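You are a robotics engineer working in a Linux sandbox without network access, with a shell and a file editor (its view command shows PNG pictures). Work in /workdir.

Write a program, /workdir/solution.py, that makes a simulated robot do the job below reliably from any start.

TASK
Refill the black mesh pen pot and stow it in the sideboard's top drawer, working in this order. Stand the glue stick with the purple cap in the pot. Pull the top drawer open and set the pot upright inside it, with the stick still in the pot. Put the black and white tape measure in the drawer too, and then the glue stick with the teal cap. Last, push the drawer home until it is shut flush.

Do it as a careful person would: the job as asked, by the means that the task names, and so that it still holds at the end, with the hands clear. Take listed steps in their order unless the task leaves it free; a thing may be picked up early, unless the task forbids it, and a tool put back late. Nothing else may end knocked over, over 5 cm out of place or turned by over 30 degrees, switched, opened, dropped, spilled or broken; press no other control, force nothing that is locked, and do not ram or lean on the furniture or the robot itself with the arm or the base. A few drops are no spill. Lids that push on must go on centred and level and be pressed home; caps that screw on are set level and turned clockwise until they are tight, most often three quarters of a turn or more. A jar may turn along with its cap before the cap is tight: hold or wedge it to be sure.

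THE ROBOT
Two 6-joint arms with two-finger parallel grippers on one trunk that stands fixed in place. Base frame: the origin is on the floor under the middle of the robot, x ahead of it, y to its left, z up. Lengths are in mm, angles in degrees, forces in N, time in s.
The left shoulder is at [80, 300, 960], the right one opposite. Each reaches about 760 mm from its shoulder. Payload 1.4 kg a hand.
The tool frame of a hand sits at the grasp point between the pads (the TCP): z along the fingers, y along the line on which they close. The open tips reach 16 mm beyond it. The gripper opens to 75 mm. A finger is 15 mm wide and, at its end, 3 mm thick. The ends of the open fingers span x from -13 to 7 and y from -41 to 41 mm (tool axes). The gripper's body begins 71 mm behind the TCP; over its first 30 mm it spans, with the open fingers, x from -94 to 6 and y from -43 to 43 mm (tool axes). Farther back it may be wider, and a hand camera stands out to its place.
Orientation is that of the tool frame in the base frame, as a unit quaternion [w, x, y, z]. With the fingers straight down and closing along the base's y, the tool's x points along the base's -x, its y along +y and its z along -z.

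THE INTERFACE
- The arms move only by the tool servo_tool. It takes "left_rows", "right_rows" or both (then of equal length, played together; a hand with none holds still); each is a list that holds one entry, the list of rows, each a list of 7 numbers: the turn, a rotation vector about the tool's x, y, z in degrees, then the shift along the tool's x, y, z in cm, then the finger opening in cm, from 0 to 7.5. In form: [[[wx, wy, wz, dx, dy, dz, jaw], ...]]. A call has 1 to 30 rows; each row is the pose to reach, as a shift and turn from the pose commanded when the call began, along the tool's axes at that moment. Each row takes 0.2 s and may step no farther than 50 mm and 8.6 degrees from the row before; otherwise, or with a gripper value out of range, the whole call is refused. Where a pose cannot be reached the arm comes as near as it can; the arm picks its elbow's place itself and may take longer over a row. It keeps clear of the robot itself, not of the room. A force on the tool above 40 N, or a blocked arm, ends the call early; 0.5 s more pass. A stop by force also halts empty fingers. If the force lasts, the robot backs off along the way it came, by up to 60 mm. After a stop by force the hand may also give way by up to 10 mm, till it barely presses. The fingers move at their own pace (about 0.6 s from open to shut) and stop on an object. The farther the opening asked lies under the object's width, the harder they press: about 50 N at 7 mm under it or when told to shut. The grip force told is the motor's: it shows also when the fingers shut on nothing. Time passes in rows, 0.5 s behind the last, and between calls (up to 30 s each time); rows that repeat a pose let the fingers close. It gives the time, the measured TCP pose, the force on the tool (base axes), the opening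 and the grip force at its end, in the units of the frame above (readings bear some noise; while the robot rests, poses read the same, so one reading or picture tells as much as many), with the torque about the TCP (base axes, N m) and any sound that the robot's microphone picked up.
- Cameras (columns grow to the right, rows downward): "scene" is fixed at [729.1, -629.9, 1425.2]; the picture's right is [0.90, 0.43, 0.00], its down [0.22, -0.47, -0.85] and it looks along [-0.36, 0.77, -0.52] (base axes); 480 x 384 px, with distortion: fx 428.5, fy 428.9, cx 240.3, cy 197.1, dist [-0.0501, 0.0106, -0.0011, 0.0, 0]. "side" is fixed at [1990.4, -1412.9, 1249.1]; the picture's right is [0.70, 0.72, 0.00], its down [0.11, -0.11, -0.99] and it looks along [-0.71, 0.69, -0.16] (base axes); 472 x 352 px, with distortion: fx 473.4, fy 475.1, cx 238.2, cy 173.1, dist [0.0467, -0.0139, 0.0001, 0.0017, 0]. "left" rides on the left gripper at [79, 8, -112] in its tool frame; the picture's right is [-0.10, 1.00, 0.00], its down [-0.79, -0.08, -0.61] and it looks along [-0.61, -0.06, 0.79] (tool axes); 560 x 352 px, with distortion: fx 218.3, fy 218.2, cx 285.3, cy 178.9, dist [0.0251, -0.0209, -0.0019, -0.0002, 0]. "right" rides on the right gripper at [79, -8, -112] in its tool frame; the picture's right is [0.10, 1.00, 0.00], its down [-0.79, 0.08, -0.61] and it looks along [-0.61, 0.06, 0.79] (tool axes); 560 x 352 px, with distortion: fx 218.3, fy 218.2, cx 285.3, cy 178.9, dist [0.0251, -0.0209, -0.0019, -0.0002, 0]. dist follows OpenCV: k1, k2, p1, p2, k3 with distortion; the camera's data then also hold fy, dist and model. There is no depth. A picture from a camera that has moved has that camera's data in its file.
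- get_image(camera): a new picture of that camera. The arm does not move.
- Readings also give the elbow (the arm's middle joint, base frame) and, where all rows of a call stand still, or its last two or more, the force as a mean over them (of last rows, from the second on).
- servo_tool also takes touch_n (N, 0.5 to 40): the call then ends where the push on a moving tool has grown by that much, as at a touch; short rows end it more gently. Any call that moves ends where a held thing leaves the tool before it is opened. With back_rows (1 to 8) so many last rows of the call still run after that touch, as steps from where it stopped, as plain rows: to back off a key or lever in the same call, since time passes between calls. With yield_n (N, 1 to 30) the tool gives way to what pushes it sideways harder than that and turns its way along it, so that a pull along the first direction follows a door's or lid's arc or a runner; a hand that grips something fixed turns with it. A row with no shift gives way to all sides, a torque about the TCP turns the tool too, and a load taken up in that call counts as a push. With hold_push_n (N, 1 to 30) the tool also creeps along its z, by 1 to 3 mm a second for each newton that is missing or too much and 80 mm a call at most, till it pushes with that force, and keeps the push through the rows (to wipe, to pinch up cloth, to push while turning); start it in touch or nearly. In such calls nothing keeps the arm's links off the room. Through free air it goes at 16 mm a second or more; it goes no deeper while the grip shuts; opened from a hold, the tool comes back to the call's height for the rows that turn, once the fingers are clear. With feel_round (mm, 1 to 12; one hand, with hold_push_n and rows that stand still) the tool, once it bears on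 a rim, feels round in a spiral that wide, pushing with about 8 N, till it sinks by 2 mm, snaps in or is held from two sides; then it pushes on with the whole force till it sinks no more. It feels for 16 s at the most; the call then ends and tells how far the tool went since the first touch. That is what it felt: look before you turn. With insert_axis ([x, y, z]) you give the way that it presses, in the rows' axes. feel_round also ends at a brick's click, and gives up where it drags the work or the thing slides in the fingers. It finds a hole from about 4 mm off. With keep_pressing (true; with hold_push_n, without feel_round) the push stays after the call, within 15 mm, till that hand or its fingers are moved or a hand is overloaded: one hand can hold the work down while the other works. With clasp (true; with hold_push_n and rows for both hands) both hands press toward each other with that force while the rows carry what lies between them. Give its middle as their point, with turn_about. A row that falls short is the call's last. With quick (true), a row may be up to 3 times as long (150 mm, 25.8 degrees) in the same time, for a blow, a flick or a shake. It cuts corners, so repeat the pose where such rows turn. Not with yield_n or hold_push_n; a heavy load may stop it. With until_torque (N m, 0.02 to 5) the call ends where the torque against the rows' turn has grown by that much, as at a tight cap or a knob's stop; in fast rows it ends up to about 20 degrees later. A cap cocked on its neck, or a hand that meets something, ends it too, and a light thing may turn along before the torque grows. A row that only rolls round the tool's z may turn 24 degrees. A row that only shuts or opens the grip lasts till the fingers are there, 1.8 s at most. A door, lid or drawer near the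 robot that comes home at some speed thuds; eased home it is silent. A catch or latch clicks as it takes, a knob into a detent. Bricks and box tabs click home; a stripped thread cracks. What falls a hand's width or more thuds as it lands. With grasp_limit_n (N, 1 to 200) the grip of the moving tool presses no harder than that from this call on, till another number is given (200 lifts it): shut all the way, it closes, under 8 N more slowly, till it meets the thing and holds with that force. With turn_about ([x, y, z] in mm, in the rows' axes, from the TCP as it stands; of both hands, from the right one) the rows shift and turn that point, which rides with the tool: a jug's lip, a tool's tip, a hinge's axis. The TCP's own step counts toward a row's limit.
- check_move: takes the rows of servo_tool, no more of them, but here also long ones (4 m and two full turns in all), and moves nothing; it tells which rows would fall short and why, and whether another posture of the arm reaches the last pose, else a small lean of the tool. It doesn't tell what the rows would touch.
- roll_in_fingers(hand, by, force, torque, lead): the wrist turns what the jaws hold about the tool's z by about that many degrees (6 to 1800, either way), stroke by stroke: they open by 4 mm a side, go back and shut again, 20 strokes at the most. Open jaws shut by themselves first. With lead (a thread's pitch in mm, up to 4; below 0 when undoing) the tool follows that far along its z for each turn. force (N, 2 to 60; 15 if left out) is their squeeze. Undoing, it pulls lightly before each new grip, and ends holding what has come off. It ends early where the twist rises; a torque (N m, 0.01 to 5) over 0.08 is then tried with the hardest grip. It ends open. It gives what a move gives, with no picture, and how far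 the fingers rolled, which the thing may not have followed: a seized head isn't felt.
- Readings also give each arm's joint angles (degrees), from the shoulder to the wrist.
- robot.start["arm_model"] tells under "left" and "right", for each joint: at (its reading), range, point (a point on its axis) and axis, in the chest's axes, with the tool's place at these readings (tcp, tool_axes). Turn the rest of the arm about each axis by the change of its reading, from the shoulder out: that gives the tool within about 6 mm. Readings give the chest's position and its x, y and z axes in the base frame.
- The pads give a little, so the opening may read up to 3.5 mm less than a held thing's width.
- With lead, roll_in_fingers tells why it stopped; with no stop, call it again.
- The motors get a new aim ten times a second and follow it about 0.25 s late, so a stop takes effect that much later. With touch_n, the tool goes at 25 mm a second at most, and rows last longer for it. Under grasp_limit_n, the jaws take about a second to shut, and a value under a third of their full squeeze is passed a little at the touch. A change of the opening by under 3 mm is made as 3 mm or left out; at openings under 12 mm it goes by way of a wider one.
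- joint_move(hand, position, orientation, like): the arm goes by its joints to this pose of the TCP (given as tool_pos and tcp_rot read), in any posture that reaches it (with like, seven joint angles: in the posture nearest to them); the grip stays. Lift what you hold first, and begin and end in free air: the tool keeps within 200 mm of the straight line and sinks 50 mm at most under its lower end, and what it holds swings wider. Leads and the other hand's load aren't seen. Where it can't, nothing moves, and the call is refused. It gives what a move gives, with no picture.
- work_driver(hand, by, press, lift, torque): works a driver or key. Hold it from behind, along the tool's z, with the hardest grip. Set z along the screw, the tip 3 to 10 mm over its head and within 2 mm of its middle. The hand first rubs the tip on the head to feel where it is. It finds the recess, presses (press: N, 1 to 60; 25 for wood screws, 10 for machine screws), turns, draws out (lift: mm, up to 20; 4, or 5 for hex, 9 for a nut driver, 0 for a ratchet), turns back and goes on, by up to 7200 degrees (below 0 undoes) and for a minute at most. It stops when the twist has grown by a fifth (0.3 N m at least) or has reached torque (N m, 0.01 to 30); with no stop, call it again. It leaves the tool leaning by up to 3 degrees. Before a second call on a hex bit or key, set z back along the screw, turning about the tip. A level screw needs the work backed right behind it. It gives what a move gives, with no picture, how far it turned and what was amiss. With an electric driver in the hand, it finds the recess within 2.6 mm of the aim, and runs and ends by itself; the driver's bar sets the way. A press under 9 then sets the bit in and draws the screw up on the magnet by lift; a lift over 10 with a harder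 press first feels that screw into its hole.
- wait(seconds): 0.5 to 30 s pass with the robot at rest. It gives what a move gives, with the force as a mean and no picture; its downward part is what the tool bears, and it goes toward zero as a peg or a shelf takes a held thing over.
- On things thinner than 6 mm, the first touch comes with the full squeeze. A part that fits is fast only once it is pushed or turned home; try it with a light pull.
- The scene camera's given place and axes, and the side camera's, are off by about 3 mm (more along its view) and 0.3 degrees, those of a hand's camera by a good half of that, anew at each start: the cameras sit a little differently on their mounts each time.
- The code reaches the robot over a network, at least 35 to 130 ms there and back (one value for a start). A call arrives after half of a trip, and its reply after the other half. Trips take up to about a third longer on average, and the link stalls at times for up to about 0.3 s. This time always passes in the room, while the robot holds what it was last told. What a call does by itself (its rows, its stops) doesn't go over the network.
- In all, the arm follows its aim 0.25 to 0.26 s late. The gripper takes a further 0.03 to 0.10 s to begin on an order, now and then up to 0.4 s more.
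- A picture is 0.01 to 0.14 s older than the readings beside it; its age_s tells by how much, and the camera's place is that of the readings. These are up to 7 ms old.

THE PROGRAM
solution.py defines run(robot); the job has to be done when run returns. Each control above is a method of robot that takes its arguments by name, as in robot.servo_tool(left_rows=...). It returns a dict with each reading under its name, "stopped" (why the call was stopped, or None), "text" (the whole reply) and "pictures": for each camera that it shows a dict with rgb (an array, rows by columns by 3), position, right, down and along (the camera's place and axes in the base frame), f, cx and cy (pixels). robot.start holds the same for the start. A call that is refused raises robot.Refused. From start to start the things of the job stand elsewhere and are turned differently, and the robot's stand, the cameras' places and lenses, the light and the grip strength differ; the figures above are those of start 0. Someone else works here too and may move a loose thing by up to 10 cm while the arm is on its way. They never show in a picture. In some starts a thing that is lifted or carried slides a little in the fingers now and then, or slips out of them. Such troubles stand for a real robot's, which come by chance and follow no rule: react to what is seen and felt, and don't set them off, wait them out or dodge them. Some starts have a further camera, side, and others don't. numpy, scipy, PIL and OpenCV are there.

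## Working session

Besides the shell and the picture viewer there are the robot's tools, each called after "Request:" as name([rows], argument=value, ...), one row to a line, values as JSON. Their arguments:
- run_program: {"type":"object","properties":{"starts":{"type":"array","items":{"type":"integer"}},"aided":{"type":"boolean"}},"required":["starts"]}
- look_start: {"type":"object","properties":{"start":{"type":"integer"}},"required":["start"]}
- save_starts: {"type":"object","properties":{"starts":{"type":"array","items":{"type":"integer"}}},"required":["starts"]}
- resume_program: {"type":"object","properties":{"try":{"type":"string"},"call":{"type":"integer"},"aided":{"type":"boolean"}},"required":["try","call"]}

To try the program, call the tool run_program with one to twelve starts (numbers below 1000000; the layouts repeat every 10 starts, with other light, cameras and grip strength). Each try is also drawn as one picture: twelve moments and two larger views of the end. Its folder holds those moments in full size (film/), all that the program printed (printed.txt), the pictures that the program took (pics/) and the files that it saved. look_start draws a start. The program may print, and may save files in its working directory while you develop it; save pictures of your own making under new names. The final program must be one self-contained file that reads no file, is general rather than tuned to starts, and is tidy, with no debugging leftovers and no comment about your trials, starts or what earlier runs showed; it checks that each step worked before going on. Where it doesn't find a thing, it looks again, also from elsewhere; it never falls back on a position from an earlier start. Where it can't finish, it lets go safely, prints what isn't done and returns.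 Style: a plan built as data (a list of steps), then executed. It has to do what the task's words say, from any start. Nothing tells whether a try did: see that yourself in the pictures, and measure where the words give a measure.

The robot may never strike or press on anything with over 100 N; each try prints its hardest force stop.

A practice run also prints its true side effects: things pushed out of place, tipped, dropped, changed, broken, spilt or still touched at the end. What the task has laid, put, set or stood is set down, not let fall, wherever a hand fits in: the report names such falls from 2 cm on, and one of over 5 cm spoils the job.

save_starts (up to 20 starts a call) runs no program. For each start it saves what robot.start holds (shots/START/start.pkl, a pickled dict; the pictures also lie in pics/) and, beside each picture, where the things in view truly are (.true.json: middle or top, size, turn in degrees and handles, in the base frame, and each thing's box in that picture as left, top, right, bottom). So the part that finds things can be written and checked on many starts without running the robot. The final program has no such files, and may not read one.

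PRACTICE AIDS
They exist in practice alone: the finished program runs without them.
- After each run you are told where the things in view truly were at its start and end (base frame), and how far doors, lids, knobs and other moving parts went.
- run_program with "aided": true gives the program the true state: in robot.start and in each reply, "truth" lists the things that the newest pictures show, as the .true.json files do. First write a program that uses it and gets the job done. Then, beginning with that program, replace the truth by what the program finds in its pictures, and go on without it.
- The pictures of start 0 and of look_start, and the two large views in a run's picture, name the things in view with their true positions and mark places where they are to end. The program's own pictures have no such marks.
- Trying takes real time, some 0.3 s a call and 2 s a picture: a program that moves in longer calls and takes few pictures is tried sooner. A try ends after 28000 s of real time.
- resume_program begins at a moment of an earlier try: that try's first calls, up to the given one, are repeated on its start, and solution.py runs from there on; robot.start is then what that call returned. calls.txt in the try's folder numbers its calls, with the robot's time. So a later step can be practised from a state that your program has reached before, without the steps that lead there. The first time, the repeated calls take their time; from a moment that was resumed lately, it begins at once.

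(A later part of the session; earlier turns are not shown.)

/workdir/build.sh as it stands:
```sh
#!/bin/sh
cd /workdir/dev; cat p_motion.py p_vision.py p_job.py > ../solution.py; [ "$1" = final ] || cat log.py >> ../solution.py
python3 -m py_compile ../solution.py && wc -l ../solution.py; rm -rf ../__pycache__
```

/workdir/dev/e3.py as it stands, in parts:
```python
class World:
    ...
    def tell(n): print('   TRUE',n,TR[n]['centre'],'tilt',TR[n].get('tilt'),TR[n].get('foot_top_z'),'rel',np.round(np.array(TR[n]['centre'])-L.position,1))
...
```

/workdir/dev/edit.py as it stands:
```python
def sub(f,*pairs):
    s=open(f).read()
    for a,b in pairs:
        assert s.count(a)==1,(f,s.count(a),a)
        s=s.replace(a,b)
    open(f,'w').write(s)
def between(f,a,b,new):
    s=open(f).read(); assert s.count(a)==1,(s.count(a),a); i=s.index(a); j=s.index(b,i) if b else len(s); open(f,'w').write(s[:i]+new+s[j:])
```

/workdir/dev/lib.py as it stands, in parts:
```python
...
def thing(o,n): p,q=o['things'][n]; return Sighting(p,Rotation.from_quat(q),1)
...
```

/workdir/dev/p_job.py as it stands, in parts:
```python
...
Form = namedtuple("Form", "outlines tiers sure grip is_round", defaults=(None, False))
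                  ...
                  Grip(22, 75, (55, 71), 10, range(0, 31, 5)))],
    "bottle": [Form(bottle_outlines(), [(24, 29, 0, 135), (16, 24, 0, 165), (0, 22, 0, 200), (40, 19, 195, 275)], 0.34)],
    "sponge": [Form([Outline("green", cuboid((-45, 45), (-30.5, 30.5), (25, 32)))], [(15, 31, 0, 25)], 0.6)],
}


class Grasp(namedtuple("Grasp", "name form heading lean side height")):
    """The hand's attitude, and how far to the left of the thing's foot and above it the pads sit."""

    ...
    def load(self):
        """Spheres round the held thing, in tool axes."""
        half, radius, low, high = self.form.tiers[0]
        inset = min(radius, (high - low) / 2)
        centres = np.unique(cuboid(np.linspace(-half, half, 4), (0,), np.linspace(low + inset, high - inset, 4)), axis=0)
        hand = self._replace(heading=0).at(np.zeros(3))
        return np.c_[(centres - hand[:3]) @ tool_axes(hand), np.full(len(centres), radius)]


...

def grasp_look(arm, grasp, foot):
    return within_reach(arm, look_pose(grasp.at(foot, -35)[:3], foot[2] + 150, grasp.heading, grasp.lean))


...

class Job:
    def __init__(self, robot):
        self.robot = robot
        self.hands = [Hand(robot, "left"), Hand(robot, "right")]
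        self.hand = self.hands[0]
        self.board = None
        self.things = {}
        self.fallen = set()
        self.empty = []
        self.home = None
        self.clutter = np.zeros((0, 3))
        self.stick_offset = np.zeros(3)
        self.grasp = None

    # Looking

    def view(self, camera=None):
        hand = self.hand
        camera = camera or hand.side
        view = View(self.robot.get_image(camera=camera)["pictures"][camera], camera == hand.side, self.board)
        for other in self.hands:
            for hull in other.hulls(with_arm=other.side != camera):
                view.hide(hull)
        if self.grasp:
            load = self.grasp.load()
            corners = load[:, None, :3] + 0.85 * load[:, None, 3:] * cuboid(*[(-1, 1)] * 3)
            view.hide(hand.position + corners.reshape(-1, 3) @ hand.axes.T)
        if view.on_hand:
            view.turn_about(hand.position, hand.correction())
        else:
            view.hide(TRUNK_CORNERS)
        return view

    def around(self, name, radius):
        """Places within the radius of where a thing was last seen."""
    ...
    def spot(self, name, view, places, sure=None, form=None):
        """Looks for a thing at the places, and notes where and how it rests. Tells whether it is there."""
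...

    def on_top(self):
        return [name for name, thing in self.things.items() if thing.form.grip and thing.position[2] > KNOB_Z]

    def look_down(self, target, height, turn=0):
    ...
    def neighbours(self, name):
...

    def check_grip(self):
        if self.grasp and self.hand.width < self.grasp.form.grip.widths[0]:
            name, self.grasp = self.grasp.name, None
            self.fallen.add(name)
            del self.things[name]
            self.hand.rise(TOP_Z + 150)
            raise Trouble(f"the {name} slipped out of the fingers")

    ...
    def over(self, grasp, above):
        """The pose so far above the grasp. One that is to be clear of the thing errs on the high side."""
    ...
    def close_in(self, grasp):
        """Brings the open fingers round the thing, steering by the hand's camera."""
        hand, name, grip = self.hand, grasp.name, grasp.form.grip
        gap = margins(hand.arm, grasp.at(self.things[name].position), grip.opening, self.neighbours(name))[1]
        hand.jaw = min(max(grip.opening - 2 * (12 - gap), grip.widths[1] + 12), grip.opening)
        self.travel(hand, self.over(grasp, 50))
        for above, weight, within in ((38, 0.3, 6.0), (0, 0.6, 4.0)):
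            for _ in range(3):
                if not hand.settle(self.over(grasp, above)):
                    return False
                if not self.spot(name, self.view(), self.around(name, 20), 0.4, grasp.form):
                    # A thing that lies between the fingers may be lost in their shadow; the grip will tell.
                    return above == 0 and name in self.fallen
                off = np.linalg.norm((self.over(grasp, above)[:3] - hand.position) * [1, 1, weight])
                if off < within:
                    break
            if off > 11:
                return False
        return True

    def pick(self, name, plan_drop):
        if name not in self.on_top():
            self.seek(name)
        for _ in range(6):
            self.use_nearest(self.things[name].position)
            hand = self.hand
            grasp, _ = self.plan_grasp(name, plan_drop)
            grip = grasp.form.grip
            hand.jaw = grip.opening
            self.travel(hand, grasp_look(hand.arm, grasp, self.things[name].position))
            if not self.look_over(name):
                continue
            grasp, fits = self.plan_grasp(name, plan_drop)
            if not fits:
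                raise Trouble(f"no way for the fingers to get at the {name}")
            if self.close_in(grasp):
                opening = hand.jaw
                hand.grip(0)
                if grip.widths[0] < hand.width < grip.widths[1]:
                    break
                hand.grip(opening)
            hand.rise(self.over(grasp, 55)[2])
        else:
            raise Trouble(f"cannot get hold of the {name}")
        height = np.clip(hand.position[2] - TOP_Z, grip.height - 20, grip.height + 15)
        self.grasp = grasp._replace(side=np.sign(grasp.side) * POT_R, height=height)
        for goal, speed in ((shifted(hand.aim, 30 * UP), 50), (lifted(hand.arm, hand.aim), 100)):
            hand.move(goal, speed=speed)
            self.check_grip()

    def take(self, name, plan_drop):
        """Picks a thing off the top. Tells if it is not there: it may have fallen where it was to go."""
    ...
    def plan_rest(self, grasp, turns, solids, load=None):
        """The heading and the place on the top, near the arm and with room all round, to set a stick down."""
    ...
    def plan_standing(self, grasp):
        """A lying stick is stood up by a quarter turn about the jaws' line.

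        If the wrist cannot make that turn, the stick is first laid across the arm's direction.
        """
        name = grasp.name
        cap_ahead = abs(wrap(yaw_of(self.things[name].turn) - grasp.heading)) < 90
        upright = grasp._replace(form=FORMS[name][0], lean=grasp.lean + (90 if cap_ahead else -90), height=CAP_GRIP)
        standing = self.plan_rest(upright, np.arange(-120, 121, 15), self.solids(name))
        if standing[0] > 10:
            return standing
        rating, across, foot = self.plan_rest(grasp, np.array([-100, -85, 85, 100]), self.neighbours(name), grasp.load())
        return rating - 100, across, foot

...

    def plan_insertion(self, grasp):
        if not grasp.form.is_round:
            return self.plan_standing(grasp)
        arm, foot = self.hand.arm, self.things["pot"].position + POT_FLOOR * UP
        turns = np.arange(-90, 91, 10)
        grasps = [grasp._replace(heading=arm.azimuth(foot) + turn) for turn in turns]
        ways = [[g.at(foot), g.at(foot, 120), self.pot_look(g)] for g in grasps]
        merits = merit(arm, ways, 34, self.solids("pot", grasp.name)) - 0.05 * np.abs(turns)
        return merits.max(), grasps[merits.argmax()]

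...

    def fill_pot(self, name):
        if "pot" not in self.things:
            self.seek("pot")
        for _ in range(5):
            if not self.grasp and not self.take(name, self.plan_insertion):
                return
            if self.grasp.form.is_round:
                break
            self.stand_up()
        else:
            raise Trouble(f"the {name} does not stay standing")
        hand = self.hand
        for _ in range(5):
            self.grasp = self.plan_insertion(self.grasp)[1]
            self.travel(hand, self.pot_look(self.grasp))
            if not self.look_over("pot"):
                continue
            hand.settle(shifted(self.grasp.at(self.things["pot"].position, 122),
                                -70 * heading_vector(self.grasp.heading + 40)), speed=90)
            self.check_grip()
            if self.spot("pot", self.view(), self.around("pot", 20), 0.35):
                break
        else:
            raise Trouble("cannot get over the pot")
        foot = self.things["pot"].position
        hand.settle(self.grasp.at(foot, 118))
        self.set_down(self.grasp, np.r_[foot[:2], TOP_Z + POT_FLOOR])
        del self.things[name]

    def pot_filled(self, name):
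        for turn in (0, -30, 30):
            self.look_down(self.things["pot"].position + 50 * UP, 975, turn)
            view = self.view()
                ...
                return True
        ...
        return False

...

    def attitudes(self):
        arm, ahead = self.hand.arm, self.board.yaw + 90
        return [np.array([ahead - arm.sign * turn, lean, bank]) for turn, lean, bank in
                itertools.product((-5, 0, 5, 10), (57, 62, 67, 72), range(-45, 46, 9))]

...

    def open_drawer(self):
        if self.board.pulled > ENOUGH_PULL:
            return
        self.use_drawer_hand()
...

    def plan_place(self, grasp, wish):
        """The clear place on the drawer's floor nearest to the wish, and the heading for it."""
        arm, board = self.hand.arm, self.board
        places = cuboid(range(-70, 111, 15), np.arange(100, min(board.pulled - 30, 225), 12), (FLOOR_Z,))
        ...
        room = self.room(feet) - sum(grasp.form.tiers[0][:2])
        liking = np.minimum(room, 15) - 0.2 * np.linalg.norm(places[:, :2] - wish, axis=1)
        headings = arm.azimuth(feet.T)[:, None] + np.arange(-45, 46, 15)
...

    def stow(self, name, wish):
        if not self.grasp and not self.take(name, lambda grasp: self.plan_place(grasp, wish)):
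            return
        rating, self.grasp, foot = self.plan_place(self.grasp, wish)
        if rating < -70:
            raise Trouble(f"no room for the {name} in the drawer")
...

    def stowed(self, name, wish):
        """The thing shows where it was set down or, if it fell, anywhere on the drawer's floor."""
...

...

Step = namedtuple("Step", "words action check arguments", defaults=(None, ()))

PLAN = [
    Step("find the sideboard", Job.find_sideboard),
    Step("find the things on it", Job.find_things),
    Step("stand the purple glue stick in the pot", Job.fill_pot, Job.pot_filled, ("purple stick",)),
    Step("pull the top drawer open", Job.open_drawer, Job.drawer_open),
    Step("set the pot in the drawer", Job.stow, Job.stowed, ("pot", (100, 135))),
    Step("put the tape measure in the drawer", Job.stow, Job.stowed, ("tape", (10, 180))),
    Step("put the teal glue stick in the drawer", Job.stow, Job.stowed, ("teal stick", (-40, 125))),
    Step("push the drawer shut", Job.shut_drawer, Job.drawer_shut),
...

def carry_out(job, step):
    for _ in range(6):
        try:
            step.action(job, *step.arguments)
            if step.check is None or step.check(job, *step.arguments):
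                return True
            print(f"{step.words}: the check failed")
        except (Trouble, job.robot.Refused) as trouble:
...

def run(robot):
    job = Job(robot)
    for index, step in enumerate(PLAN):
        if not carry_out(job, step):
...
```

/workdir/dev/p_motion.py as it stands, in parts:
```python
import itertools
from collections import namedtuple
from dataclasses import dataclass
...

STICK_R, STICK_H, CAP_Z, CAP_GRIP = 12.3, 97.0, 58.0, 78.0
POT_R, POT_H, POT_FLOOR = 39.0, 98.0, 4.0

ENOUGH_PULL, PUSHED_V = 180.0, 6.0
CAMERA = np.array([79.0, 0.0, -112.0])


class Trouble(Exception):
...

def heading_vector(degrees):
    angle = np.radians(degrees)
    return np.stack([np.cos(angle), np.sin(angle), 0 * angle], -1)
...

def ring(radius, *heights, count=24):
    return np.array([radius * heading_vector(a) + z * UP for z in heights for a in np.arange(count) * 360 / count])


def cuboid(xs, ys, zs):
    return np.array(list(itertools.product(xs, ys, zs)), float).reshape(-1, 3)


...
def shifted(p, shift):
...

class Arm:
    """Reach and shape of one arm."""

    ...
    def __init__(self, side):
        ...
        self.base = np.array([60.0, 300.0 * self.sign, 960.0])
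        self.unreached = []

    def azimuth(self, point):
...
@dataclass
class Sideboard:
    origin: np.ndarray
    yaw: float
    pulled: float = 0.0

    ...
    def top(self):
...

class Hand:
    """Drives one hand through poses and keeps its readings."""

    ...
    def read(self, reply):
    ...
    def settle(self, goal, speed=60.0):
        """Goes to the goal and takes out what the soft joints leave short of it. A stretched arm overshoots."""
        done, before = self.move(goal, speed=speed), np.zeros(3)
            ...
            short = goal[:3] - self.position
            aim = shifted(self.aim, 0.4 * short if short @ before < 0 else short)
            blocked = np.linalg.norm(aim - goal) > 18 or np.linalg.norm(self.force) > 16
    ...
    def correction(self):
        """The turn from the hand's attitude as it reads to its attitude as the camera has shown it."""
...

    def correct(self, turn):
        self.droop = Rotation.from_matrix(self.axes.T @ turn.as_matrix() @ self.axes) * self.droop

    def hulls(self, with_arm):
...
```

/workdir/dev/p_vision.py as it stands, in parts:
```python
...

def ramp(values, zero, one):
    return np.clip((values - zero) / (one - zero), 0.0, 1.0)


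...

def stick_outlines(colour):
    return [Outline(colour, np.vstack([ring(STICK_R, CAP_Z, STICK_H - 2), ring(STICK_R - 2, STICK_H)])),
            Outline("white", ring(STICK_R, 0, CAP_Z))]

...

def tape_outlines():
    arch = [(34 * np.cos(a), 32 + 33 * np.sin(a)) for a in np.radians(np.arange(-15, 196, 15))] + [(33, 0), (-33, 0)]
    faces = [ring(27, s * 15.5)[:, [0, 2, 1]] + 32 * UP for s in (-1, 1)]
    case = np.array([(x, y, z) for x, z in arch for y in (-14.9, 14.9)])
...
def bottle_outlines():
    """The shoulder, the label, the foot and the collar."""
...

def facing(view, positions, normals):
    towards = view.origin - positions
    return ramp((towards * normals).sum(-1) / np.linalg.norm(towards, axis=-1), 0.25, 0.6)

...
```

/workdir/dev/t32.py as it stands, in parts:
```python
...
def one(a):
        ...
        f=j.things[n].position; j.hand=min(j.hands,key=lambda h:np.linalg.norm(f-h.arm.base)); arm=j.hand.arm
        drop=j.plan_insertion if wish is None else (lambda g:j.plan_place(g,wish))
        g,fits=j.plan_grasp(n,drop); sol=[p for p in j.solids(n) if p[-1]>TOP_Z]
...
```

```bash
cd /workdir/dev && cat > e56.py <<'EOF'
from edit import *
between('p_job.py','        for above, weight, within in ((38','    def pick(self','''        for above, weight, within in ((38, 0.3, 6.0), (0, 0.6, 4.0)):
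            goal, before = self.over(grasp, above), np.zeros(3)
            for _ in range(4):
                if not hand.settle(goal):
                    return False
                if not self.spot(name, self.view(), self.around(name, 20), 0.4, grasp.form):
                    # A thing that lies between the fingers may be lost in their shadow; the grip will tell.
                    return above == 0 and name in self.fallen
                short = self.over(grasp, above)[:3] - hand.position
                off = np.linalg.norm(short * [1, 1, weight])
                if off < within:
                    break
                goal, before = np.r_[hand.position + damped(short, before), goal[3:]], short
            if off > 11:
                return False
        return True

''')
sub('p_motion.py',
("""class Arm:
""",'''def damped(short, before):
    """The step that makes up for what is short: less than that, if the step before it overshot."""
    return 0.4 * short if short @ before < 0 else short


class Arm:
'''),
("shifted(self.aim, 0.4 * short if short @ before < 0 else short)","shifted(self.aim, damped(short, before))"),
("leave short of it. A stretched arm overshoots.","leave short of it."))
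EOF
python3 e56.py; cd ..; ./build.sh final; awk 'length>120{print FILENAME": "FNR": "length}' dev/p_motion.py dev/p_vision.py dev/p_job.py; cat > dev/lint.py <<'EOF'
import ast,collections
src=open('/workdir/solution.py').read(); t=ast.parse(src)
used=collections.Counter()
for n in ast.walk(t):
    if isinstance(n,ast.Name) and isinstance(n.ctx,ast.Load): used[n.id]+=1
    if isinstance(n,ast.Attribute) and isinstance(n.ctx,ast.Load): used[n.attr]+=1
for n in ast.walk(t):
    if isinstance(n,(ast.FunctionDef,ast.ClassDef)) and not used[n.name] and not n.name.startswith('__'): print('unused def',n.name)
    if isinstance(n,ast.Name) and isinstance(n.ctx,ast.Store) and not used[n.id] and n.id!='_': print('unused name',n.id,n.lineno)
    if isinstance(n,ast.Attribute) and isinstance(n.ctx,ast.Store) and not used[n.attr] and n.attr!='__doc__': print('unused attr',n.attr,n.lineno)
    if isinstance(n,ast.FunctionDef):
        loads={m.id for m in ast.walk(n) if isinstance(m,ast.Name) and isinstance(m.ctx,ast.Load)}
        for m in ast.walk(n):
            if isinstance(m,ast.Name) and isinstance(m.ctx,ast.Store) and m.id not in loads and m.id!='_': print('unused local',n.name,m.id)
        for a in n.args.args:
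            if a.arg not in loads and a.arg!='self': print('unused arg',n.name,a.arg)
print('no docstring:',[n.name for n in ast.walk(t) if isinstance(n,(ast.FunctionDef,ast.ClassDef)) and not ast.get_docstring(n) and n.end_lineno-n.lineno>5 and n.name!='__init__'])
EOF
python3 dev/lint.py
```

```text
1396 ../solution.py
dev/p_job.py: 28: 121
dev/p_job.py: 50: 121
dev/p_job.py: 441: 121
unused def run
unused arg stowed wish
no docstring: ['Sideboard', 'tape_outlines', 'Job', 'carry_out', 'run', 'read', 'view', 'check_grip', 'pick', 'plan_insertion', 'fill_pot', 'pot_filled', 'open_drawer', 'stow', 'rating']
```

```bash
cd /workdir/dev && cat > e57.py <<'EOF'
from edit import *
sub('p_motion.py',
("import itertools\n",'''"""Refills the pen pot and stows it in the sideboard's top drawer, with the tape measure and a second glue stick.

Things are found by fitting their outlines to the pictures: first in the scene camera's, then in those of the hand's
camera, which steers the last of each approach. Grasps, places and ways are chosen with a model of the arm.
The job itself is PLAN, at the end of this file. Lengths are in mm, angles in degrees and forces in N.
"""
import itertools
'''),
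("""
STICK_R, STICK_H, CAP_Z, CAP_GRIP = 12.3, 97.0, 58.0, 78.0
POT_R, POT_H, POT_FLOOR = 39.0, 98.0, 4.0

ENOUGH_PULL, PUSHED_V = 180.0, 6.0
CAMERA = np.array([79.0, 0.0, -112.0])
""","""ENOUGH_PULL = 180.0  # The least opening that lets a hand into the drawer.
PUSHED_V = 6.0  # Where the tool is when its fingertips touch the shut drawer.

STICK_R, STICK_H, CAP_Z, CAP_GRIP = 12.3, 97.0, 58.0, 78.0
POT_R, POT_H, POT_FLOOR = 39.0, 98.0, 4.0

CAMERA = np.array([79.0, 0.0, -112.0])  # A hand's camera, in tool axes.
"""),
('''def heading_vector(degrees):
''','''# ---------------------------------------------------------------- geometry

def heading_vector(degrees):
'''),
('''def ring(radius, *heights, count=24):
''','''def ring(radius, *heights, count=24):
    """Points on level circles round the z axis."""
'''),
('''def cuboid(xs, ys, zs):
''','''def cuboid(xs, ys, zs):
    """The grid of all points with these coordinates."""
'''),
('''        self.unreached = []
''','''        self.unreached = []  # Poses at which the arm did not arrive; they are not planned again.
'''),
('''class Sideboard:
''','''class Sideboard:
    """Where the sideboard stands, and how far its top drawer is pulled out."""

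'''),
('''class Hand:
''','''# ---------------------------------------------------------------- moving

class Hand:
'''),
('''    def correct(self, turn):
''','''    def correct(self, turn):
        """Adds a turn that the camera has shown to the correction."""
'''),
)
sub('p_vision.py',
('''def tape_outlines():
''','''def tape_outlines():
    """The case, the button, and the label on either face."""
'''),
('''def stick_outlines(colour):
''','''def stick_outlines(colour):
    """The cap and the body."""
'''),
('''def facing(view, positions, normals):
''','''def facing(view, positions, normals):
    """How squarely faces with these normals show to the camera, from 0 to 1."""
'''),
('''def ramp(values, zero, one):
''','''def ramp(values, zero, one):
    """The values scaled to run from 0 to 1 between the two limits."""
'''),
)
sub('p_job.py',
("""    "bottle": [Form(bottle_outlines(), [(24, 29, 0, 135), (16, 24, 0, 165), (0, 22, 0, 200), (40, 19, 195, 275)], 0.34)],
""","""    "bottle": [Form(bottle_outlines(),
                    [(24, 29, 0, 135), (16, 24, 0, 165), (0, 22, 0, 200), (40, 19, 195, 275)], 0.34)],
"""),
("""], 0.6)],
}
""","""], 0.6)],
}

# Where each thing is best put in the drawer, as u and v with the drawer shut.
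WISHED_PLACES = {"pot": (100, 135), "tape": (10, 180), "teal stick": (-40, 125)}
"""),
("""        centres = np.unique(cuboid(np.linspace(-half, half, 4), (0,), np.linspace(low + inset, high - inset, 4)), axis=0)
""","""        heights = np.linspace(low + inset, high - inset, 4)
        centres = np.unique(cuboid(np.linspace(-half, half, 4), (0,), heights), axis=0)
"""),
("""        rating, across, foot = self.plan_rest(grasp, np.array([-100, -85, 85, 100]), self.neighbours(name), grasp.load())
""","""        rating, across, foot = self.plan_rest(grasp, (-100, -85, 85, 100), self.neighbours(name), grasp.load())
"""),
('''def grasp_look(arm, grasp, foot):
''','''def grasp_look(arm, grasp, foot):
    """The pose for a first close look at a thing that is to be taken."""
'''),
('''class Job:
    def __init__(self, robot):
''','''class Job:
    """What the robot knows of the room, and the steps that it can take and check."""

    def __init__(self, robot):
'''),
("""        self.things = {}
        self.fallen = set()
        self.empty = []
        self.home = None
        self.clutter = np.zeros((0, 3))
        self.stick_offset = np.zeros(3)
        self.grasp = None
""","""        self.things = {}  # The last sighting of each thing.
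        self.fallen = set()  # Things that may no longer stand.
        self.empty = []  # Places where a close look has shown nothing.
        self.home = None  # Where the purple stick stood.
        self.clutter = np.zeros((0, 3))  # What lay in the drawer before.
        self.stick_offset = np.zeros(3)  # From the pot's middle to the cap of the stick in it.
        self.grasp = None  # How the hand in use holds a thing.
"""),
('''    def view(self, camera=None):
''','''    def view(self, camera=None):
        """A new picture, by default from the hand in use, with the robot and its load left out."""
'''),
('''    def on_top(self):
''','''    def on_top(self):
        """The things of the job that were last seen on the sideboard's top."""
'''),
('''    def check_grip(self):
''','''    def check_grip(self):
        """Takes the hand clear and raises Trouble if what it held is gone."""
'''),
('''    def pick(self, name, plan_drop):
''','''    def pick(self, name, plan_drop):
        """Finds a thing, takes hold of it and lifts it; plan_drop rates a grasp for what is to follow."""
'''),
('''    def plan_insertion(self, grasp):
''','''    def plan_insertion(self, grasp):
        """The rating of the best heading for lowering the held stick into the pot, and the grasp turned to it."""
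'''),
('''    def fill_pot(self, name):
''','''    def fill_pot(self, name):
        """Takes the stick, standing it up first if it lies, and lowers it into the pot."""
'''),
('''    def pot_filled(self, name):
''','''    def pot_filled(self, name):
        """The stick's cap shows within the pot's rim."""
'''),
('''    def attitudes(self):
''','''    def attitudes(self):
        """Headings, leans and banks in which the hand may take the knob."""
'''),
('''    def open_drawer(self):
''','''    def open_drawer(self):
        """Steers the fingers round the knob by the hand's camera, and draws it out as far as the arm can."""
'''),
('''    def plan_place(self, grasp, wish):
        """The clear place on the drawer's floor nearest to the wish, and the heading for it."""
''','''    def plan_place(self, grasp):
        """The clear place on the drawer's floor nearest to the wished one, with its rating and the grasp for it."""
'''),
("places[:, :2] - wish, axis=1","places[:, :2] - WISHED_PLACES[grasp.name], axis=1"),
('''    def stow(self, name, wish):
        if not self.grasp and not self.take(name, lambda grasp: self.plan_place(grasp, wish)):
            return
        rating, self.grasp, foot = self.plan_place(self.grasp, wish)
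''','''    def stow(self, name):
        """Takes a thing off the top and sets it down in the drawer."""
        if not self.grasp and not self.take(name, self.plan_place):
            return
        rating, self.grasp, foot = self.plan_place(self.grasp)
'''),
("def stowed(self, name, wish):","def stowed(self, name):"),
('''Step = namedtuple("Step", "words action check arguments", defaults=(None, ()))
''','''# ---------------------------------------------------------------- the plan

Step = namedtuple("Step", "words action check things", defaults=(None, ()))
Step.__doc__ = "An action raises Trouble if it fails; the check, if there is one, then looks at what came of it."
'''),
('("pot", (100, 135))','("pot",)'),('("tape", (10, 180))','("tape",)'),('("teal stick", (-40, 125))','("teal stick",)'),
('''def carry_out(job, step):
    for _ in range(6):
        try:
            step.action(job, *step.arguments)
            if step.check is None or step.check(job, *step.arguments):
''','''def carry_out(job, step):
    """Takes a step, again if need be, and tells whether it worked."""
    for _ in range(6):
        try:
            step.action(job, *step.things)
            if step.check is None or step.check(job, *step.things):
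'''),
('''def run(robot):
''','''def run(robot):
    """Works through the plan, and stops safely at a step that will not work."""
'''),
)
sub('t32.py',("(lambda g:j.plan_place(g,wish))","j.plan_place"))
EOF
python3 e57.py; cd ..; ./build.sh final; awk 'length>120{print FILENAME": "FNR": "length}' solution.py; python3 dev/lint.py; grep -n "#" solution.py | cut -c1-150; sed -n '/^    def shut_drawer/,/^    def let_go/p' solution.py
```

```text
1439 ../solution.py
unused def run
no docstring: ['read', 'rating']
18:# The sideboard, in its own axes: u to the right along its front, v into it and z up,
19:# from the floor under the knob of the shut top drawer.
23:ENOUGH_PULL = 180.0  # The least opening that lets a hand into the drawer.
24:PUSHED_V = 6.0  # Where the tool is when its fingertips touch the shut drawer.
29:CAMERA = np.array([79.0, 0.0, -112.0])  # A hand's camera, in tool axes.
40:# ---------------------------------------------------------------- geometry
103:        self.unreached = []  # Poses at which the arm did not arrive; they are not planned again.
237:# ---------------------------------------------------------------- moving
352:# ---------------------------------------------------------------- seeing
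662:# ---------------------------------------------------------------- planning
679:# Each thing as it stands, and as it lies after a fall.
692:# Where each thing is best put in the drawer, as u and v with the drawer shut.
727:    # A stick's white body does not show against the drawer's grey floor.
731:        heights.append(30)  # A lying stick may rest on the sponge.
780:# ---------------------------------------------------------------- the job
790:        self.things = {}  # The last sighting of each thing.
791:        self.fallen = set()  # Things that may no longer stand.
792:        self.empty = []  # Places where a close look has shown nothing.
793:        self.home = None  # Where the purple stick stood.
794:        self.clutter = np.zeros((0, 3))  # What lay in the drawer before.
795:        self.stick_offset = np.zeros(3)  # From the pot's middle to the cap of the stick in it.
796:        self.grasp = None  # How the hand in use holds a thing.
798:    # Looking
895:    # Moving
957:    # Taking and setting down
988:            # The others were placed by the same camera, so they share this offset.
1014:                    # A thing that lies between the fingers may be lost in their shadow; the grip will tell.
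1087:    # The stick into the pot
1178:    # The drawer
1363:    # Start and end
1391:        # The outline is the more exact of the two, but it may be far off if the robot hides most of it.
1401:# ---------------------------------------------------------------- the plan
    def shut_drawer(self):
        """Pushes on the drawer's front with the shut fingertips, and eases it home."""
        self.use_drawer_hand()
        hand, board = self.hand, self.board
        start, onward = self.plan_push()
        hand.jaw = 0.0
        self.travel(hand, start)
        hand.clicked &= board.pulled == 0
        steps_after_click = 5 if board.pulled else 25
        for _ in range(50):
            left = PUSHED_V - board.local(hand.position)[1]
            step, speed = (min(left - 25, 100), 35) if left > 35 else (2.5 if hand.clicked else 4, 20)
            steps_after_click -= hand.clicked
            done = hand.move(hand.aim + step * onward, speed=speed)
            pressing = left < 35 and hand.force @ board.v < (-22 if hand.clicked else -27)
            if pressing or not done or not steps_after_click or left < -45:
                break
        board.pulled = 0.0 if hand.clicked else max(PUSHED_V - board.local(hand.position)[1], 0.0)
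        lag = (hand.aim[:3] - hand.position) @ board.v
        hand.move(shifted(hand.aim, -(lag + 45) * board.v), speed=60)

    def drawer_shut(self):
        """The catch has clicked, and the drawer's knob stands in line with the others."""
        return self.hand.clicked and self.spot_knobs() is not None

    # Start and end

    def let_go(self):
```

Request:
run_program(starts=[300,301,302,303,304,305,306,307,308,309])

```text
start 300: the program ran to its end; ended at 324 s after 185 calls; force stops 0; side effects: none; picture: runs/033_start300/film.png
truly, at the start (base frame, mm): glue stick middle [565.0, 477.0, 848.0], turned -44.0 degrees; pen pot middle [601.0, 255.0, 849.0], turned 120.0 degrees; top craft sideboard drawer middle [675.0, 180.0, 630.0], slid to 0.0 (shut 0.0, open 308.0); tape measure middle [322.0, 447.0, 833.0], turned -5.0 degrees; glue stick middle [466.0, 487.0, 848.0], turned 131.0 degrees; sponge middle [445.0, 332.0, 816.0]; spray bottle trigger middle [603.0, 542.0, 1025.0], turned to -0.0 degrees (shut 0.0, open 20.0); spray bottle middle [629.0, 516.0, 935.0], turned -45.0 degrees
truly, at the end (base frame, mm): glue stick middle [734.0, 112.0, 628.0], turned -123.0 degrees; pen pot middle [730.0, 103.0, 624.0], turned 86.0 degrees; top craft sideboard drawer middle [675.0, 180.0, 630.0], slid to -0.0 (shut 0.0, open 308.0); tape measure middle [686.0, 197.0, 609.0], turned -65.0 degrees; glue stick middle [623.0, 192.0, 624.0], turned 82.0 degrees; sponge middle [445.0, 332.0, 816.0]; spray bottle trigger middle [603.0, 542.0, 1025.0], turned to -0.0 degrees (shut 0.0, open 20.0); spray bottle middle [629.0, 516.0, 935.0], turned -45.0 degrees
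truly, parts that move: top craft sideboard drawer slides from 0 (shut) to 308 (open) mm: 0 at the start, 0 to 263.9 on the way, -0 at the end; spray bottle trigger turns from 0 (shut) to 20 (open) degrees: -0 at the start, -0 to -0 on the way, -0 at the end; glue gun trigger slides from 0 (shut) to 10 (open) mm: -0 at the start, -0 to -0 on the way, -0 at the end; hot glue stick slides from 0 (shut) to 29 (open) mm: 0 at the start, 0 to 0 on the way, 0 at the end; glue gun switch slides from 0 (shut) to 10 (open) mm: 0 at the start, 0 to 0 on the way, 0 at the end; middle craft sideboard drawer slides from 0 (shut) to 308 (open) mm: 0 at the start, 0 to 0 on the way, 0 at the end; craft scale tare button slides from 0 (shut) to 2 (open) mm: -0 at the start, -0 to -0 on the way, -0 at the end; left craft sideboard door turns from 0 (shut) to 108 (open) degrees: 0 at the start, 0 to 0 on the way, 0 at the end

start 301: the simulator could not run this start; take another

start 302: the program ran to its end; ended at 315 s after 177 calls; force stops 0; side effects: none; picture: runs/033_start302/film.png
truly, at the start (base frame, mm): glue stick middle [554.0, 366.0, 848.0], turned 100.0 degrees; pen pot middle [485.0, 286.0, 849.0], turned -142.0 degrees; top craft sideboard drawer middle [604.0, 250.0, 630.0], slid to 0.0 (shut 0.0, open 308.0); tape measure middle [362.0, 511.0, 833.0], turned 62.0 degrees; glue stick middle [342.0, 582.0, 848.0], turned -118.0 degrees; sponge middle [375.0, 403.0, 816.0]; spray bottle trigger middle [533.0, 613.0, 1025.0], turned to -0.0 degrees (shut 0.0, open 20.0); spray bottle middle [559.0, 587.0, 935.0], turned -45.0 degrees; tip of the white bud sprig middle [383.0, -719.0, 726.0], turned to -0.0 degrees (shut 0.0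, open 30.0)
truly, at the end (base frame, mm): glue stick middle [675.0, 192.0, 628.0], turned 16.0 degrees; pen pot middle [673.0, 188.0, 624.0], turned 175.0 degrees; top craft sideboard drawer middle [604.0, 250.0, 630.0], slid to -0.0 (shut 0.0, open 308.0); tape measure middle [617.0, 269.0, 609.0], turned -13.0 degrees; glue stick middle [530.0, 295.0, 624.0], turned -177.0 degrees; sponge middle [375.0, 403.0, 816.0]; spray bottle trigger middle [533.0, 613.0, 1025.0], turned to -0.0 degrees (shut 0.0, open 20.0); spray bottle middle [559.0, 587.0, 935.0], turned -45.0 degrees
truly, parts that move: top craft sideboard drawer slides from 0 (shut) to 308 (open) mm: 0 at the start, 0 to 258.9 on the way, -0 at the end; spray bottle trigger turns from 0 (shut) to 20 (open) degrees: -0 at the start, -0 to -0 on the way, -0 at the end; tip of the white bud sprig turns from 0 (shut) to 30 (open) degrees: -0 at the start, -0 to -0 on the way, -0 at the end; glue gun trigger slides from 0 (shut) to 10 (open) mm: -0 at the start, -0 to -0 on the way, -0 at the end; glue gun switch slides from 0 (shut) to 10 (open) mm: 0 at the start, 0 to 0 on the way, 0 at the end; hot glue stick slides from 0 (shut) to 29 (open) mm: 0 at the start, 0 to 0 on the way, 0 at the end; craft scale tare button slides from 0 (shut) to 2 (open) mm: -0 at the start, -0 to -0 on the way, -0 at the end; middle craft sideboard drawer slides from 0 (shut) to 308 (open) mm: 0 at the start, 0 to 0 on the way, 0 at the end

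start 303: the program ran to its end; ended at 314 s after 188 calls; force stops 0; side effects: glue stick was let fall 3 cm into its place; picture: runs/033_start303/film.png
truly, at the start (base frame, mm): glue stick middle [506.0, 390.0, 848.0], turned -155.0 degrees; pen pot middle [526.0, 212.0, 849.0], turned 141.0 degrees; top craft sideboard drawer middle [675.0, 180.0, 630.0], slid to 0.0 (shut 0.0, open 308.0); tape measure middle [271.0, 517.0, 833.0], turned -173.0 degrees; glue stick middle [492.0, 498.0, 848.0], turned -178.0 degrees; sponge middle [445.0, 332.0, 816.0]; spray bottle trigger middle [603.0, 542.0, 1025.0], turned to -0.0 degrees (shut 0.0, open 20.0); spray bottle middle [629.0, 516.0, 935.0], turned -45.0 degrees
truly, at the end (base frame, mm): glue stick middle [717.0, 111.0, 628.0], turned -173.0 degrees; pen pot middle [719.0, 109.0, 624.0], turned 144.0 degrees; top craft sideboard drawer middle [675.0, 180.0, 630.0], slid to -0.0 (shut 0.0, open 308.0); tape measure middle [661.0, 200.0, 609.0], turned 118.0 degrees; glue stick middle [607.0, 211.0, 624.0], turned 80.0 degrees; sponge middle [445.0, 332.0, 816.0]; spray bottle trigger middle [603.0, 542.0, 1025.0], turned to -0.0 degrees (shut 0.0, open 20.0); spray bottle middle [629.0, 516.0, 935.0], turned -45.0 degrees
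truly, parts that move: top craft sideboard drawer slides from 0 (shut) to 308 (open) mm: 0 at the start, 0 to 242.7 on the way, -0 at the end; spray bottle trigger turns from 0 (shut) to 20 (open) degrees: -0 at the start, -0 to -0 on the way, -0 at the end; glue gun trigger slides from 0 (shut) to 10 (open) mm: -0 at the start, -0 to -0 on the way, -0 at the end; hot glue stick slides from 0 (shut) to 29 (open) mm: 0 at the start, 0 to 0 on the way, 0 at the end; glue gun switch slides from 0 (shut) to 10 (open) mm: 0 at the start, 0 to 0 on the way, 0 at the end; middle craft sideboard drawer slides from 0 (shut) to 308 (open) mm: 0 at the start, 0 to 0 on the way, 0 at the end; craft scale tare button slides from 0 (shut) to 2 (open) mm: -0 at the start, -0 to -0 on the way, -0 at the end; left craft sideboard door turns from 0 (shut) to 108 (open) degrees: 0 at the start, 0 to 0 on the way, 0 at the end

start 304: the program ran to its end; ended at 346 s after 200 calls; force stops 0; side effects: none; picture: runs/033_start304/film.png
truly, at the start (base frame, mm): glue stick middle [636.0, 395.0, 848.0], turned -59.0 degrees; pen pot middle [531.0, 166.0, 849.0], turned -38.0 degrees; top craft sideboard drawer middle [675.0, 180.0, 630.0], slid to 0.0 (shut 0.0, open 308.0); tape measure middle [373.0, 480.0, 833.0], turned 158.0 degrees; glue stick middle [521.0, 411.0, 848.0], turned 175.0 degrees; sponge middle [445.0, 332.0, 816.0]; spray bottle trigger middle [603.0, 542.0, 1025.0], turned to -0.0 degrees (shut 0.0, open 20.0); spray bottle middle [629.0, 516.0, 935.0], turned -45.0 degrees
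truly, at the end (base frame, mm): glue stick middle [757.0, 102.0, 628.0], turned 102.0 degrees; pen pot middle [738.0, 106.0, 624.0], turned -113.0 degrees; top craft sideboard drawer middle [675.0, 180.0, 630.0], slid to -0.0 (shut 0.0, open 308.0); tape measure middle [682.0, 203.0, 609.0], turned 111.0 degrees; glue stick middle [621.0, 199.0, 624.0], turned 126.0 degrees; sponge middle [445.0, 332.0, 816.0]; spray bottle trigger middle [603.0, 542.0, 1025.0], turned to -0.0 degrees (shut 0.0, open 20.0); spray bottle middle [629.0, 516.0, 935.0], turned -45.0 degrees
truly, parts that move: top craft sideboard drawer slides from 0 (shut) to 308 (open) mm: 0 at the start, 0 to 266.9 on the way, -0 at the end; spray bottle trigger turns from 0 (shut) to 20 (open) degrees: -0 at the start, -0 to -0 on the way, -0 at the end; glue gun trigger slides from 0 (shut) to 10 (open) mm: -0 at the start, -0 to -0 on the way, -0 at the end; hot glue stick slides from 0 (shut) to 29 (open) mm: 0 at the start, 0 to 0 on the way, 0 at the end; glue gun switch slides from 0 (shut) to 10 (open) mm: 0 at the start, 0 to 0 on the way, 0 at the end; middle craft sideboard drawer slides from 0 (shut) to 308 (open) mm: 0 at the start, 0 to 0 on the way, 0 at the end; left craft sideboard door turns from 0 (shut) to 108 (open) degrees: 0 at the start, 0 to 0 on the way, 0 at the end

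start 305: the program ran to its end; ended at 320 s after 185 calls; force stops 0; side effects: none; picture: runs/033_start305/film.png
truly, at the start (base frame, mm): glue stick middle [482.0, 421.0, 848.0], turned -102.0 degrees; pen pot middle [527.0, 244.0, 849.0], turned -132.0 degrees; top craft sideboard drawer middle [639.0, 215.0, 630.0], slid to 0.0 (shut 0.0, open 308.0); tape measure middle [396.0, 527.0, 833.0], turned 91.0 degrees; glue stick middle [525.0, 371.0, 848.0], turned 1.0 degrees; sponge middle [410.0, 368.0, 816.0]; spray bottle trigger middle [568.0, 577.0, 1025.0], turned to -0.0 degrees (shut 0.0, open 20.0); spray bottle middle [594.0, 552.0, 935.0], turned -45.0 degrees
truly, at the end (base frame, mm): glue stick middle [673.0, 120.0, 628.0], turned -64.0 degrees; pen pot middle [683.0, 129.0, 624.0], turned -130.0 degrees; top craft sideboard drawer middle [639.0, 215.0, 630.0], slid to -0.0 (shut 0.0, open 308.0); tape measure middle [628.0, 223.0, 609.0], turned -62.0 degrees; glue stick middle [571.0, 221.0, 624.0], turned -31.0 degrees; sponge middle [410.0, 368.0, 816.0]; spray bottle trigger middle [568.0, 577.0, 1025.0], turned to -0.0 degrees (shut 0.0, open 20.0); spray bottle middle [594.0, 552.0, 935.0], turned -45.0 degrees
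truly, parts that move: top craft sideboard drawer slides from 0 (shut) to 308 (open) mm: 0 at the start, 0 to 246.8 on the way, -0 at the end; spray bottle trigger turns from 0 (shut) to 20 (open) degrees: -0 at the start, -0 to -0 on the way, -0 at the end; glue gun trigger slides from 0 (shut) to 10 (open) mm: -0 at the start, -0 to -0 on the way, -0 at the end; hot glue stick slides from 0 (shut) to 29 (open) mm: 0 at the start, 0 to 0 on the way, 0 at the end; glue gun switch slides from 0 (shut) to 10 (open) mm: 0 at the start, 0 to 0 on the way, 0 at the end; middle craft sideboard drawer slides from 0 (shut) to 308 (open) mm: 0 at the start, 0 to 0 on the way, 0 at the end

start 306: the program ran to its end; ended at 314 s after 173 calls; force stops 0; side effects: none; picture: runs/033_start306/film.png
truly, at the start (base frame, mm): glue stick middle [418.0, 499.0, 848.0], turned 66.0 degrees; pen pot middle [469.0, 291.0, 849.0], turned -142.0 degrees; top craft sideboard drawer middle [604.0, 250.0, 630.0], slid to 0.0 (shut 0.0, open 308.0); tape measure middle [210.0, 543.0, 833.0], turned -162.0 degrees; glue stick middle [377.0, 573.0, 848.0], turned -82.0 degrees; sponge middle [375.0, 403.0, 816.0]; spray bottle trigger middle [533.0, 613.0, 1025.0], turned to -0.0 degrees (shut 0.0, open 20.0); spray bottle middle [559.0, 587.0, 935.0], turned -45.0 degrees
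truly, at the end (base frame, mm): glue stick middle [655.0, 181.0, 628.0], turned 25.0 degrees; pen pot middle [658.0, 173.0, 624.0], turned 170.0 degrees; top craft sideboard drawer middle [604.0, 250.0, 630.0], slid to -0.0 (shut 0.0, open 308.0); tape measure middle [606.0, 262.0, 609.0], turned 118.0 degrees; glue stick middle [541.0, 262.0, 624.0], turned -176.0 degrees; sponge middle [375.0, 403.0, 816.0]; spray bottle trigger middle [533.0, 613.0, 1025.0], turned to -0.0 degrees (shut 0.0, open 20.0); spray bottle middle [559.0, 587.0, 935.0], turned -45.0 degrees; plywood gift tag middle [643.0, 460.0, 801.0], turned -49.0 degrees
truly, parts that move: top craft sideboard drawer slides from 0 (shut) to 308 (open) mm: 0 at the start, 0 to 246.7 on the way, -0 at the end; spray bottle trigger turns from 0 (shut) to 20 (open) degrees: -0 at the start, -0 to -0 on the way, -0 at the end; glue gun trigger slides from 0 (shut) to 10 (open) mm: -0 at the start, -0 to -0 on the way, -0 at the end; glue gun switch slides from 0 (shut) to 10 (open) mm: 0 at the start, 0 to 0 on the way, 0 at the end; hot glue stick slides from 0 (shut) to 29 (open) mm: 0 at the start, 0 to 0 on the way, 0 at the end; craft scale tare button slides from 0 (shut) to 2 (open) mm: -0 at the start, -0 to -0 on the way, -0 at the end; middle craft sideboard drawer slides from 0 (shut) to 308 (open) mm: 0 at the start, 0 to 0 on the way, 0 at the end; right craft sideboard door turns from 0 (shut) to 108 (open) degrees: 0 at the start, 0 to 0 on the way, 0 at the end

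start 307: the program ran to its end; ended at 340 s after 186 calls; force stops 0; side effects: none; picture: runs/033_start307/film.png
truly, at the start (base frame, mm): glue stick middle [528.0, 493.0, 848.0], turned -143.0 degrees; pen pot middle [602.0, 397.0, 849.0], turned -37.0 degrees; top craft sideboard drawer middle [675.0, 250.0, 630.0], slid to 0.0 (shut 0.0, open 308.0); tape measure middle [274.0, 526.0, 833.0], turned -75.0 degrees; glue stick middle [411.0, 554.0, 848.0], turned 87.0 degrees; sponge middle [445.0, 403.0, 816.0]; spray bottle trigger middle [603.0, 613.0, 1025.0], turned to -0.0 degrees (shut 0.0, open 20.0); spray bottle middle [629.0, 587.0, 935.0], turned -45.0 degrees
truly, at the end (base frame, mm): glue stick middle [709.0, 223.0, 628.0], turned 142.0 degrees; pen pot middle [711.0, 219.0, 624.0], turned -115.0 degrees; top craft sideboard drawer middle [675.0, 250.0, 630.0], slid to -0.0 (shut 0.0, open 308.0); tape measure middle [661.0, 300.0, 609.0], turned 125.0 degrees; glue stick middle [621.0, 264.0, 624.0], turned -11.0 degrees; sponge middle [445.0, 403.0, 816.0]; spray bottle trigger middle [603.0, 613.0, 1025.0], turned to -0.0 degrees (shut 0.0, open 20.0); spray bottle middle [629.0, 587.0, 935.0], turned -45.0 degrees
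truly, parts that move: top craft sideboard drawer slides from 0 (shut) to 308 (open) mm: 0 at the start, 0 to 266.8 on the way, -0 at the end; spray bottle trigger turns from 0 (shut) to 20 (open) degrees: -0 at the start, -0 to -0 on the way, -0 at the end; glue gun trigger slides from 0 (shut) to 10 (open) mm: -0 at the start, -0 to -0 on the way, -0 at the end; hot glue stick slides from 0 (shut) to 29 (open) mm: 0 at the start, 0 to 0 on the way, 0 at the end; glue gun switch slides from 0 (shut) to 10 (open) mm: 0 at the start, 0 to 0 on the way, 0 at the end; middle craft sideboard drawer slides from 0 (shut) to 308 (open) mm: 0 at the start, 0 to 0 on the way, 0 at the end; craft scale tare button slides from 0 (shut) to 2 (open) mm: -0 at the start, -0 to -0 on the way, -0 at the end; left craft sideboard door turns from 0 (shut) to 108 (open) degrees: 0 at the start, 0 to 0 on the way, 0 at the end

start 308: the program ran to its end; ended at 313 s after 189 calls; force stops 0; side effects: none; picture: runs/033_start308/film.png
truly, at the start (base frame, mm): glue stick middle [450.0, 302.0, 848.0], turned 121.0 degrees; pen pot middle [542.0, 224.0, 849.0], turned 46.0 degrees; top craft sideboard drawer middle [639.0, 215.0, 630.0], slid to 0.0 (shut 0.0, open 308.0); tape measure middle [230.0, 545.0, 833.0], turned -92.0 degrees; glue stick middle [363.0, 474.0, 848.0], turned 101.0 degrees; sponge middle [410.0, 368.0, 816.0]; spray bottle trigger middle [568.0, 577.0, 1025.0], turned to -0.0 degrees (shut 0.0, open 20.0); spray bottle middle [594.0, 552.0, 935.0], turned -45.0 degrees
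truly, at the end (base frame, mm): glue stick middle [703.0, 160.0, 628.0], turned 73.0 degrees; pen pot middle [705.0, 155.0, 624.0], turned 8.0 degrees; top craft sideboard drawer middle [639.0, 215.0, 630.0], slid to -0.0 (shut 0.0, open 308.0); tape measure middle [624.0, 222.0, 609.0], turned 123.0 degrees; glue stick middle [572.0, 199.0, 624.0], turned 38.0 degrees; sponge middle [410.0, 368.0, 816.0]; spray bottle trigger middle [568.0, 577.0, 1025.0], turned to -0.0 degrees (shut 0.0, open 20.0); spray bottle middle [594.0, 552.0, 935.0], turned -45.0 degrees
truly, parts that move: top craft sideboard drawer slides from 0 (shut) to 308 (open) mm: 0 at the start, 0 to 227.2 on the way, -0 at the end; spray bottle trigger turns from 0 (shut) to 20 (open) degrees: -0 at the start, -0 to -0 on the way, -0 at the end; glue gun trigger slides from 0 (shut) to 10 (open) mm: -0 at the start, -0 to -0 on the way, -0 at the end; hot glue stick slides from 0 (shut) to 29 (open) mm: 0 at the start, 0 to 0 on the way, 0 at the end; glue gun switch slides from 0 (shut) to 10 (open) mm: 0 at the start, 0 to 0 on the way, 0 at the end; middle craft sideboard drawer slides from 0 (shut) to 308 (open) mm: 0 at the start, 0 to 0 on the way, 0 at the end; left craft sideboard door turns from 0 (shut) to 108 (open) degrees: 0 at the start, 0 to 0 on the way, 0 at the end

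start 309: the program ran to its end; ended at 374 s after 199 calls; force stops 0; side effects: none; picture: runs/033_start309/film.png
truly, at the start (base frame, mm): glue stick middle [440.0, 457.0, 848.0], turned -62.0 degrees; pen pot middle [563.0, 206.0, 849.0], turned 41.0 degrees; top craft sideboard drawer middle [675.0, 180.0, 630.0], slid to 0.0 (shut 0.0, open 308.0); tape measure middle [277.0, 507.0, 833.0], turned 55.0 degrees; glue stick middle [366.0, 469.0, 848.0], turned -103.0 degrees; sponge middle [445.0, 332.0, 816.0]; spray bottle trigger middle [603.0, 542.0, 1025.0], turned to -0.0 degrees (shut 0.0, open 20.0)
truly, at the end (base frame, mm): glue stick middle [739.0, 111.0, 628.0], turned -155.0 degrees; pen pot middle [736.0, 111.0, 624.0], turned -31.0 degrees; top craft sideboard drawer middle [675.0, 180.0, 630.0], slid to -0.0 (shut 0.0, open 308.0); tape measure middle [681.0, 198.0, 609.0], turned -64.0 degrees; glue stick middle [603.0, 195.0, 588.0], turned 65.0 degrees; sponge middle [445.0, 332.0, 816.0]; spray bottle trigger middle [603.0, 542.0, 1025.0], turned to -0.0 degrees (shut 0.0, open 20.0); spray bottle middle [629.0, 516.0, 935.0], turned -45.0 degrees
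truly, parts that move: top craft sideboard drawer slides from 0 (shut) to 308 (open) mm: 0 at the start, 0 to 261.8 on the way, -0 at the end; spray bottle trigger turns from 0 (shut) to 20 (open) degrees: -0 at the start, -0 to -0 on the way, -0 at the end; glue gun trigger slides from 0 (shut) to 10 (open) mm: -0 at the start, -0 to -0 on the way, -0 at the end; hot glue stick slides from 0 (shut) to 29 (open) mm: 0 at the start, 0 to 0 on the way, 0 at the end; glue gun switch slides from 0 (shut) to 10 (open) mm: 0 at the start, 0 to 0 on the way, 0 at the end; middle craft sideboard drawer slides from 0 (shut) to 308 (open) mm: 0 at the start, 0 to 0 on the way, 0 at the end; left craft sideboard door turns from 0 (shut) to 108 (open) degrees: 0 at the start, 0 to 0 on the way, 0 at the end
put the teal glue stick in the drawer: the teal stick slipped out of the fingers
```

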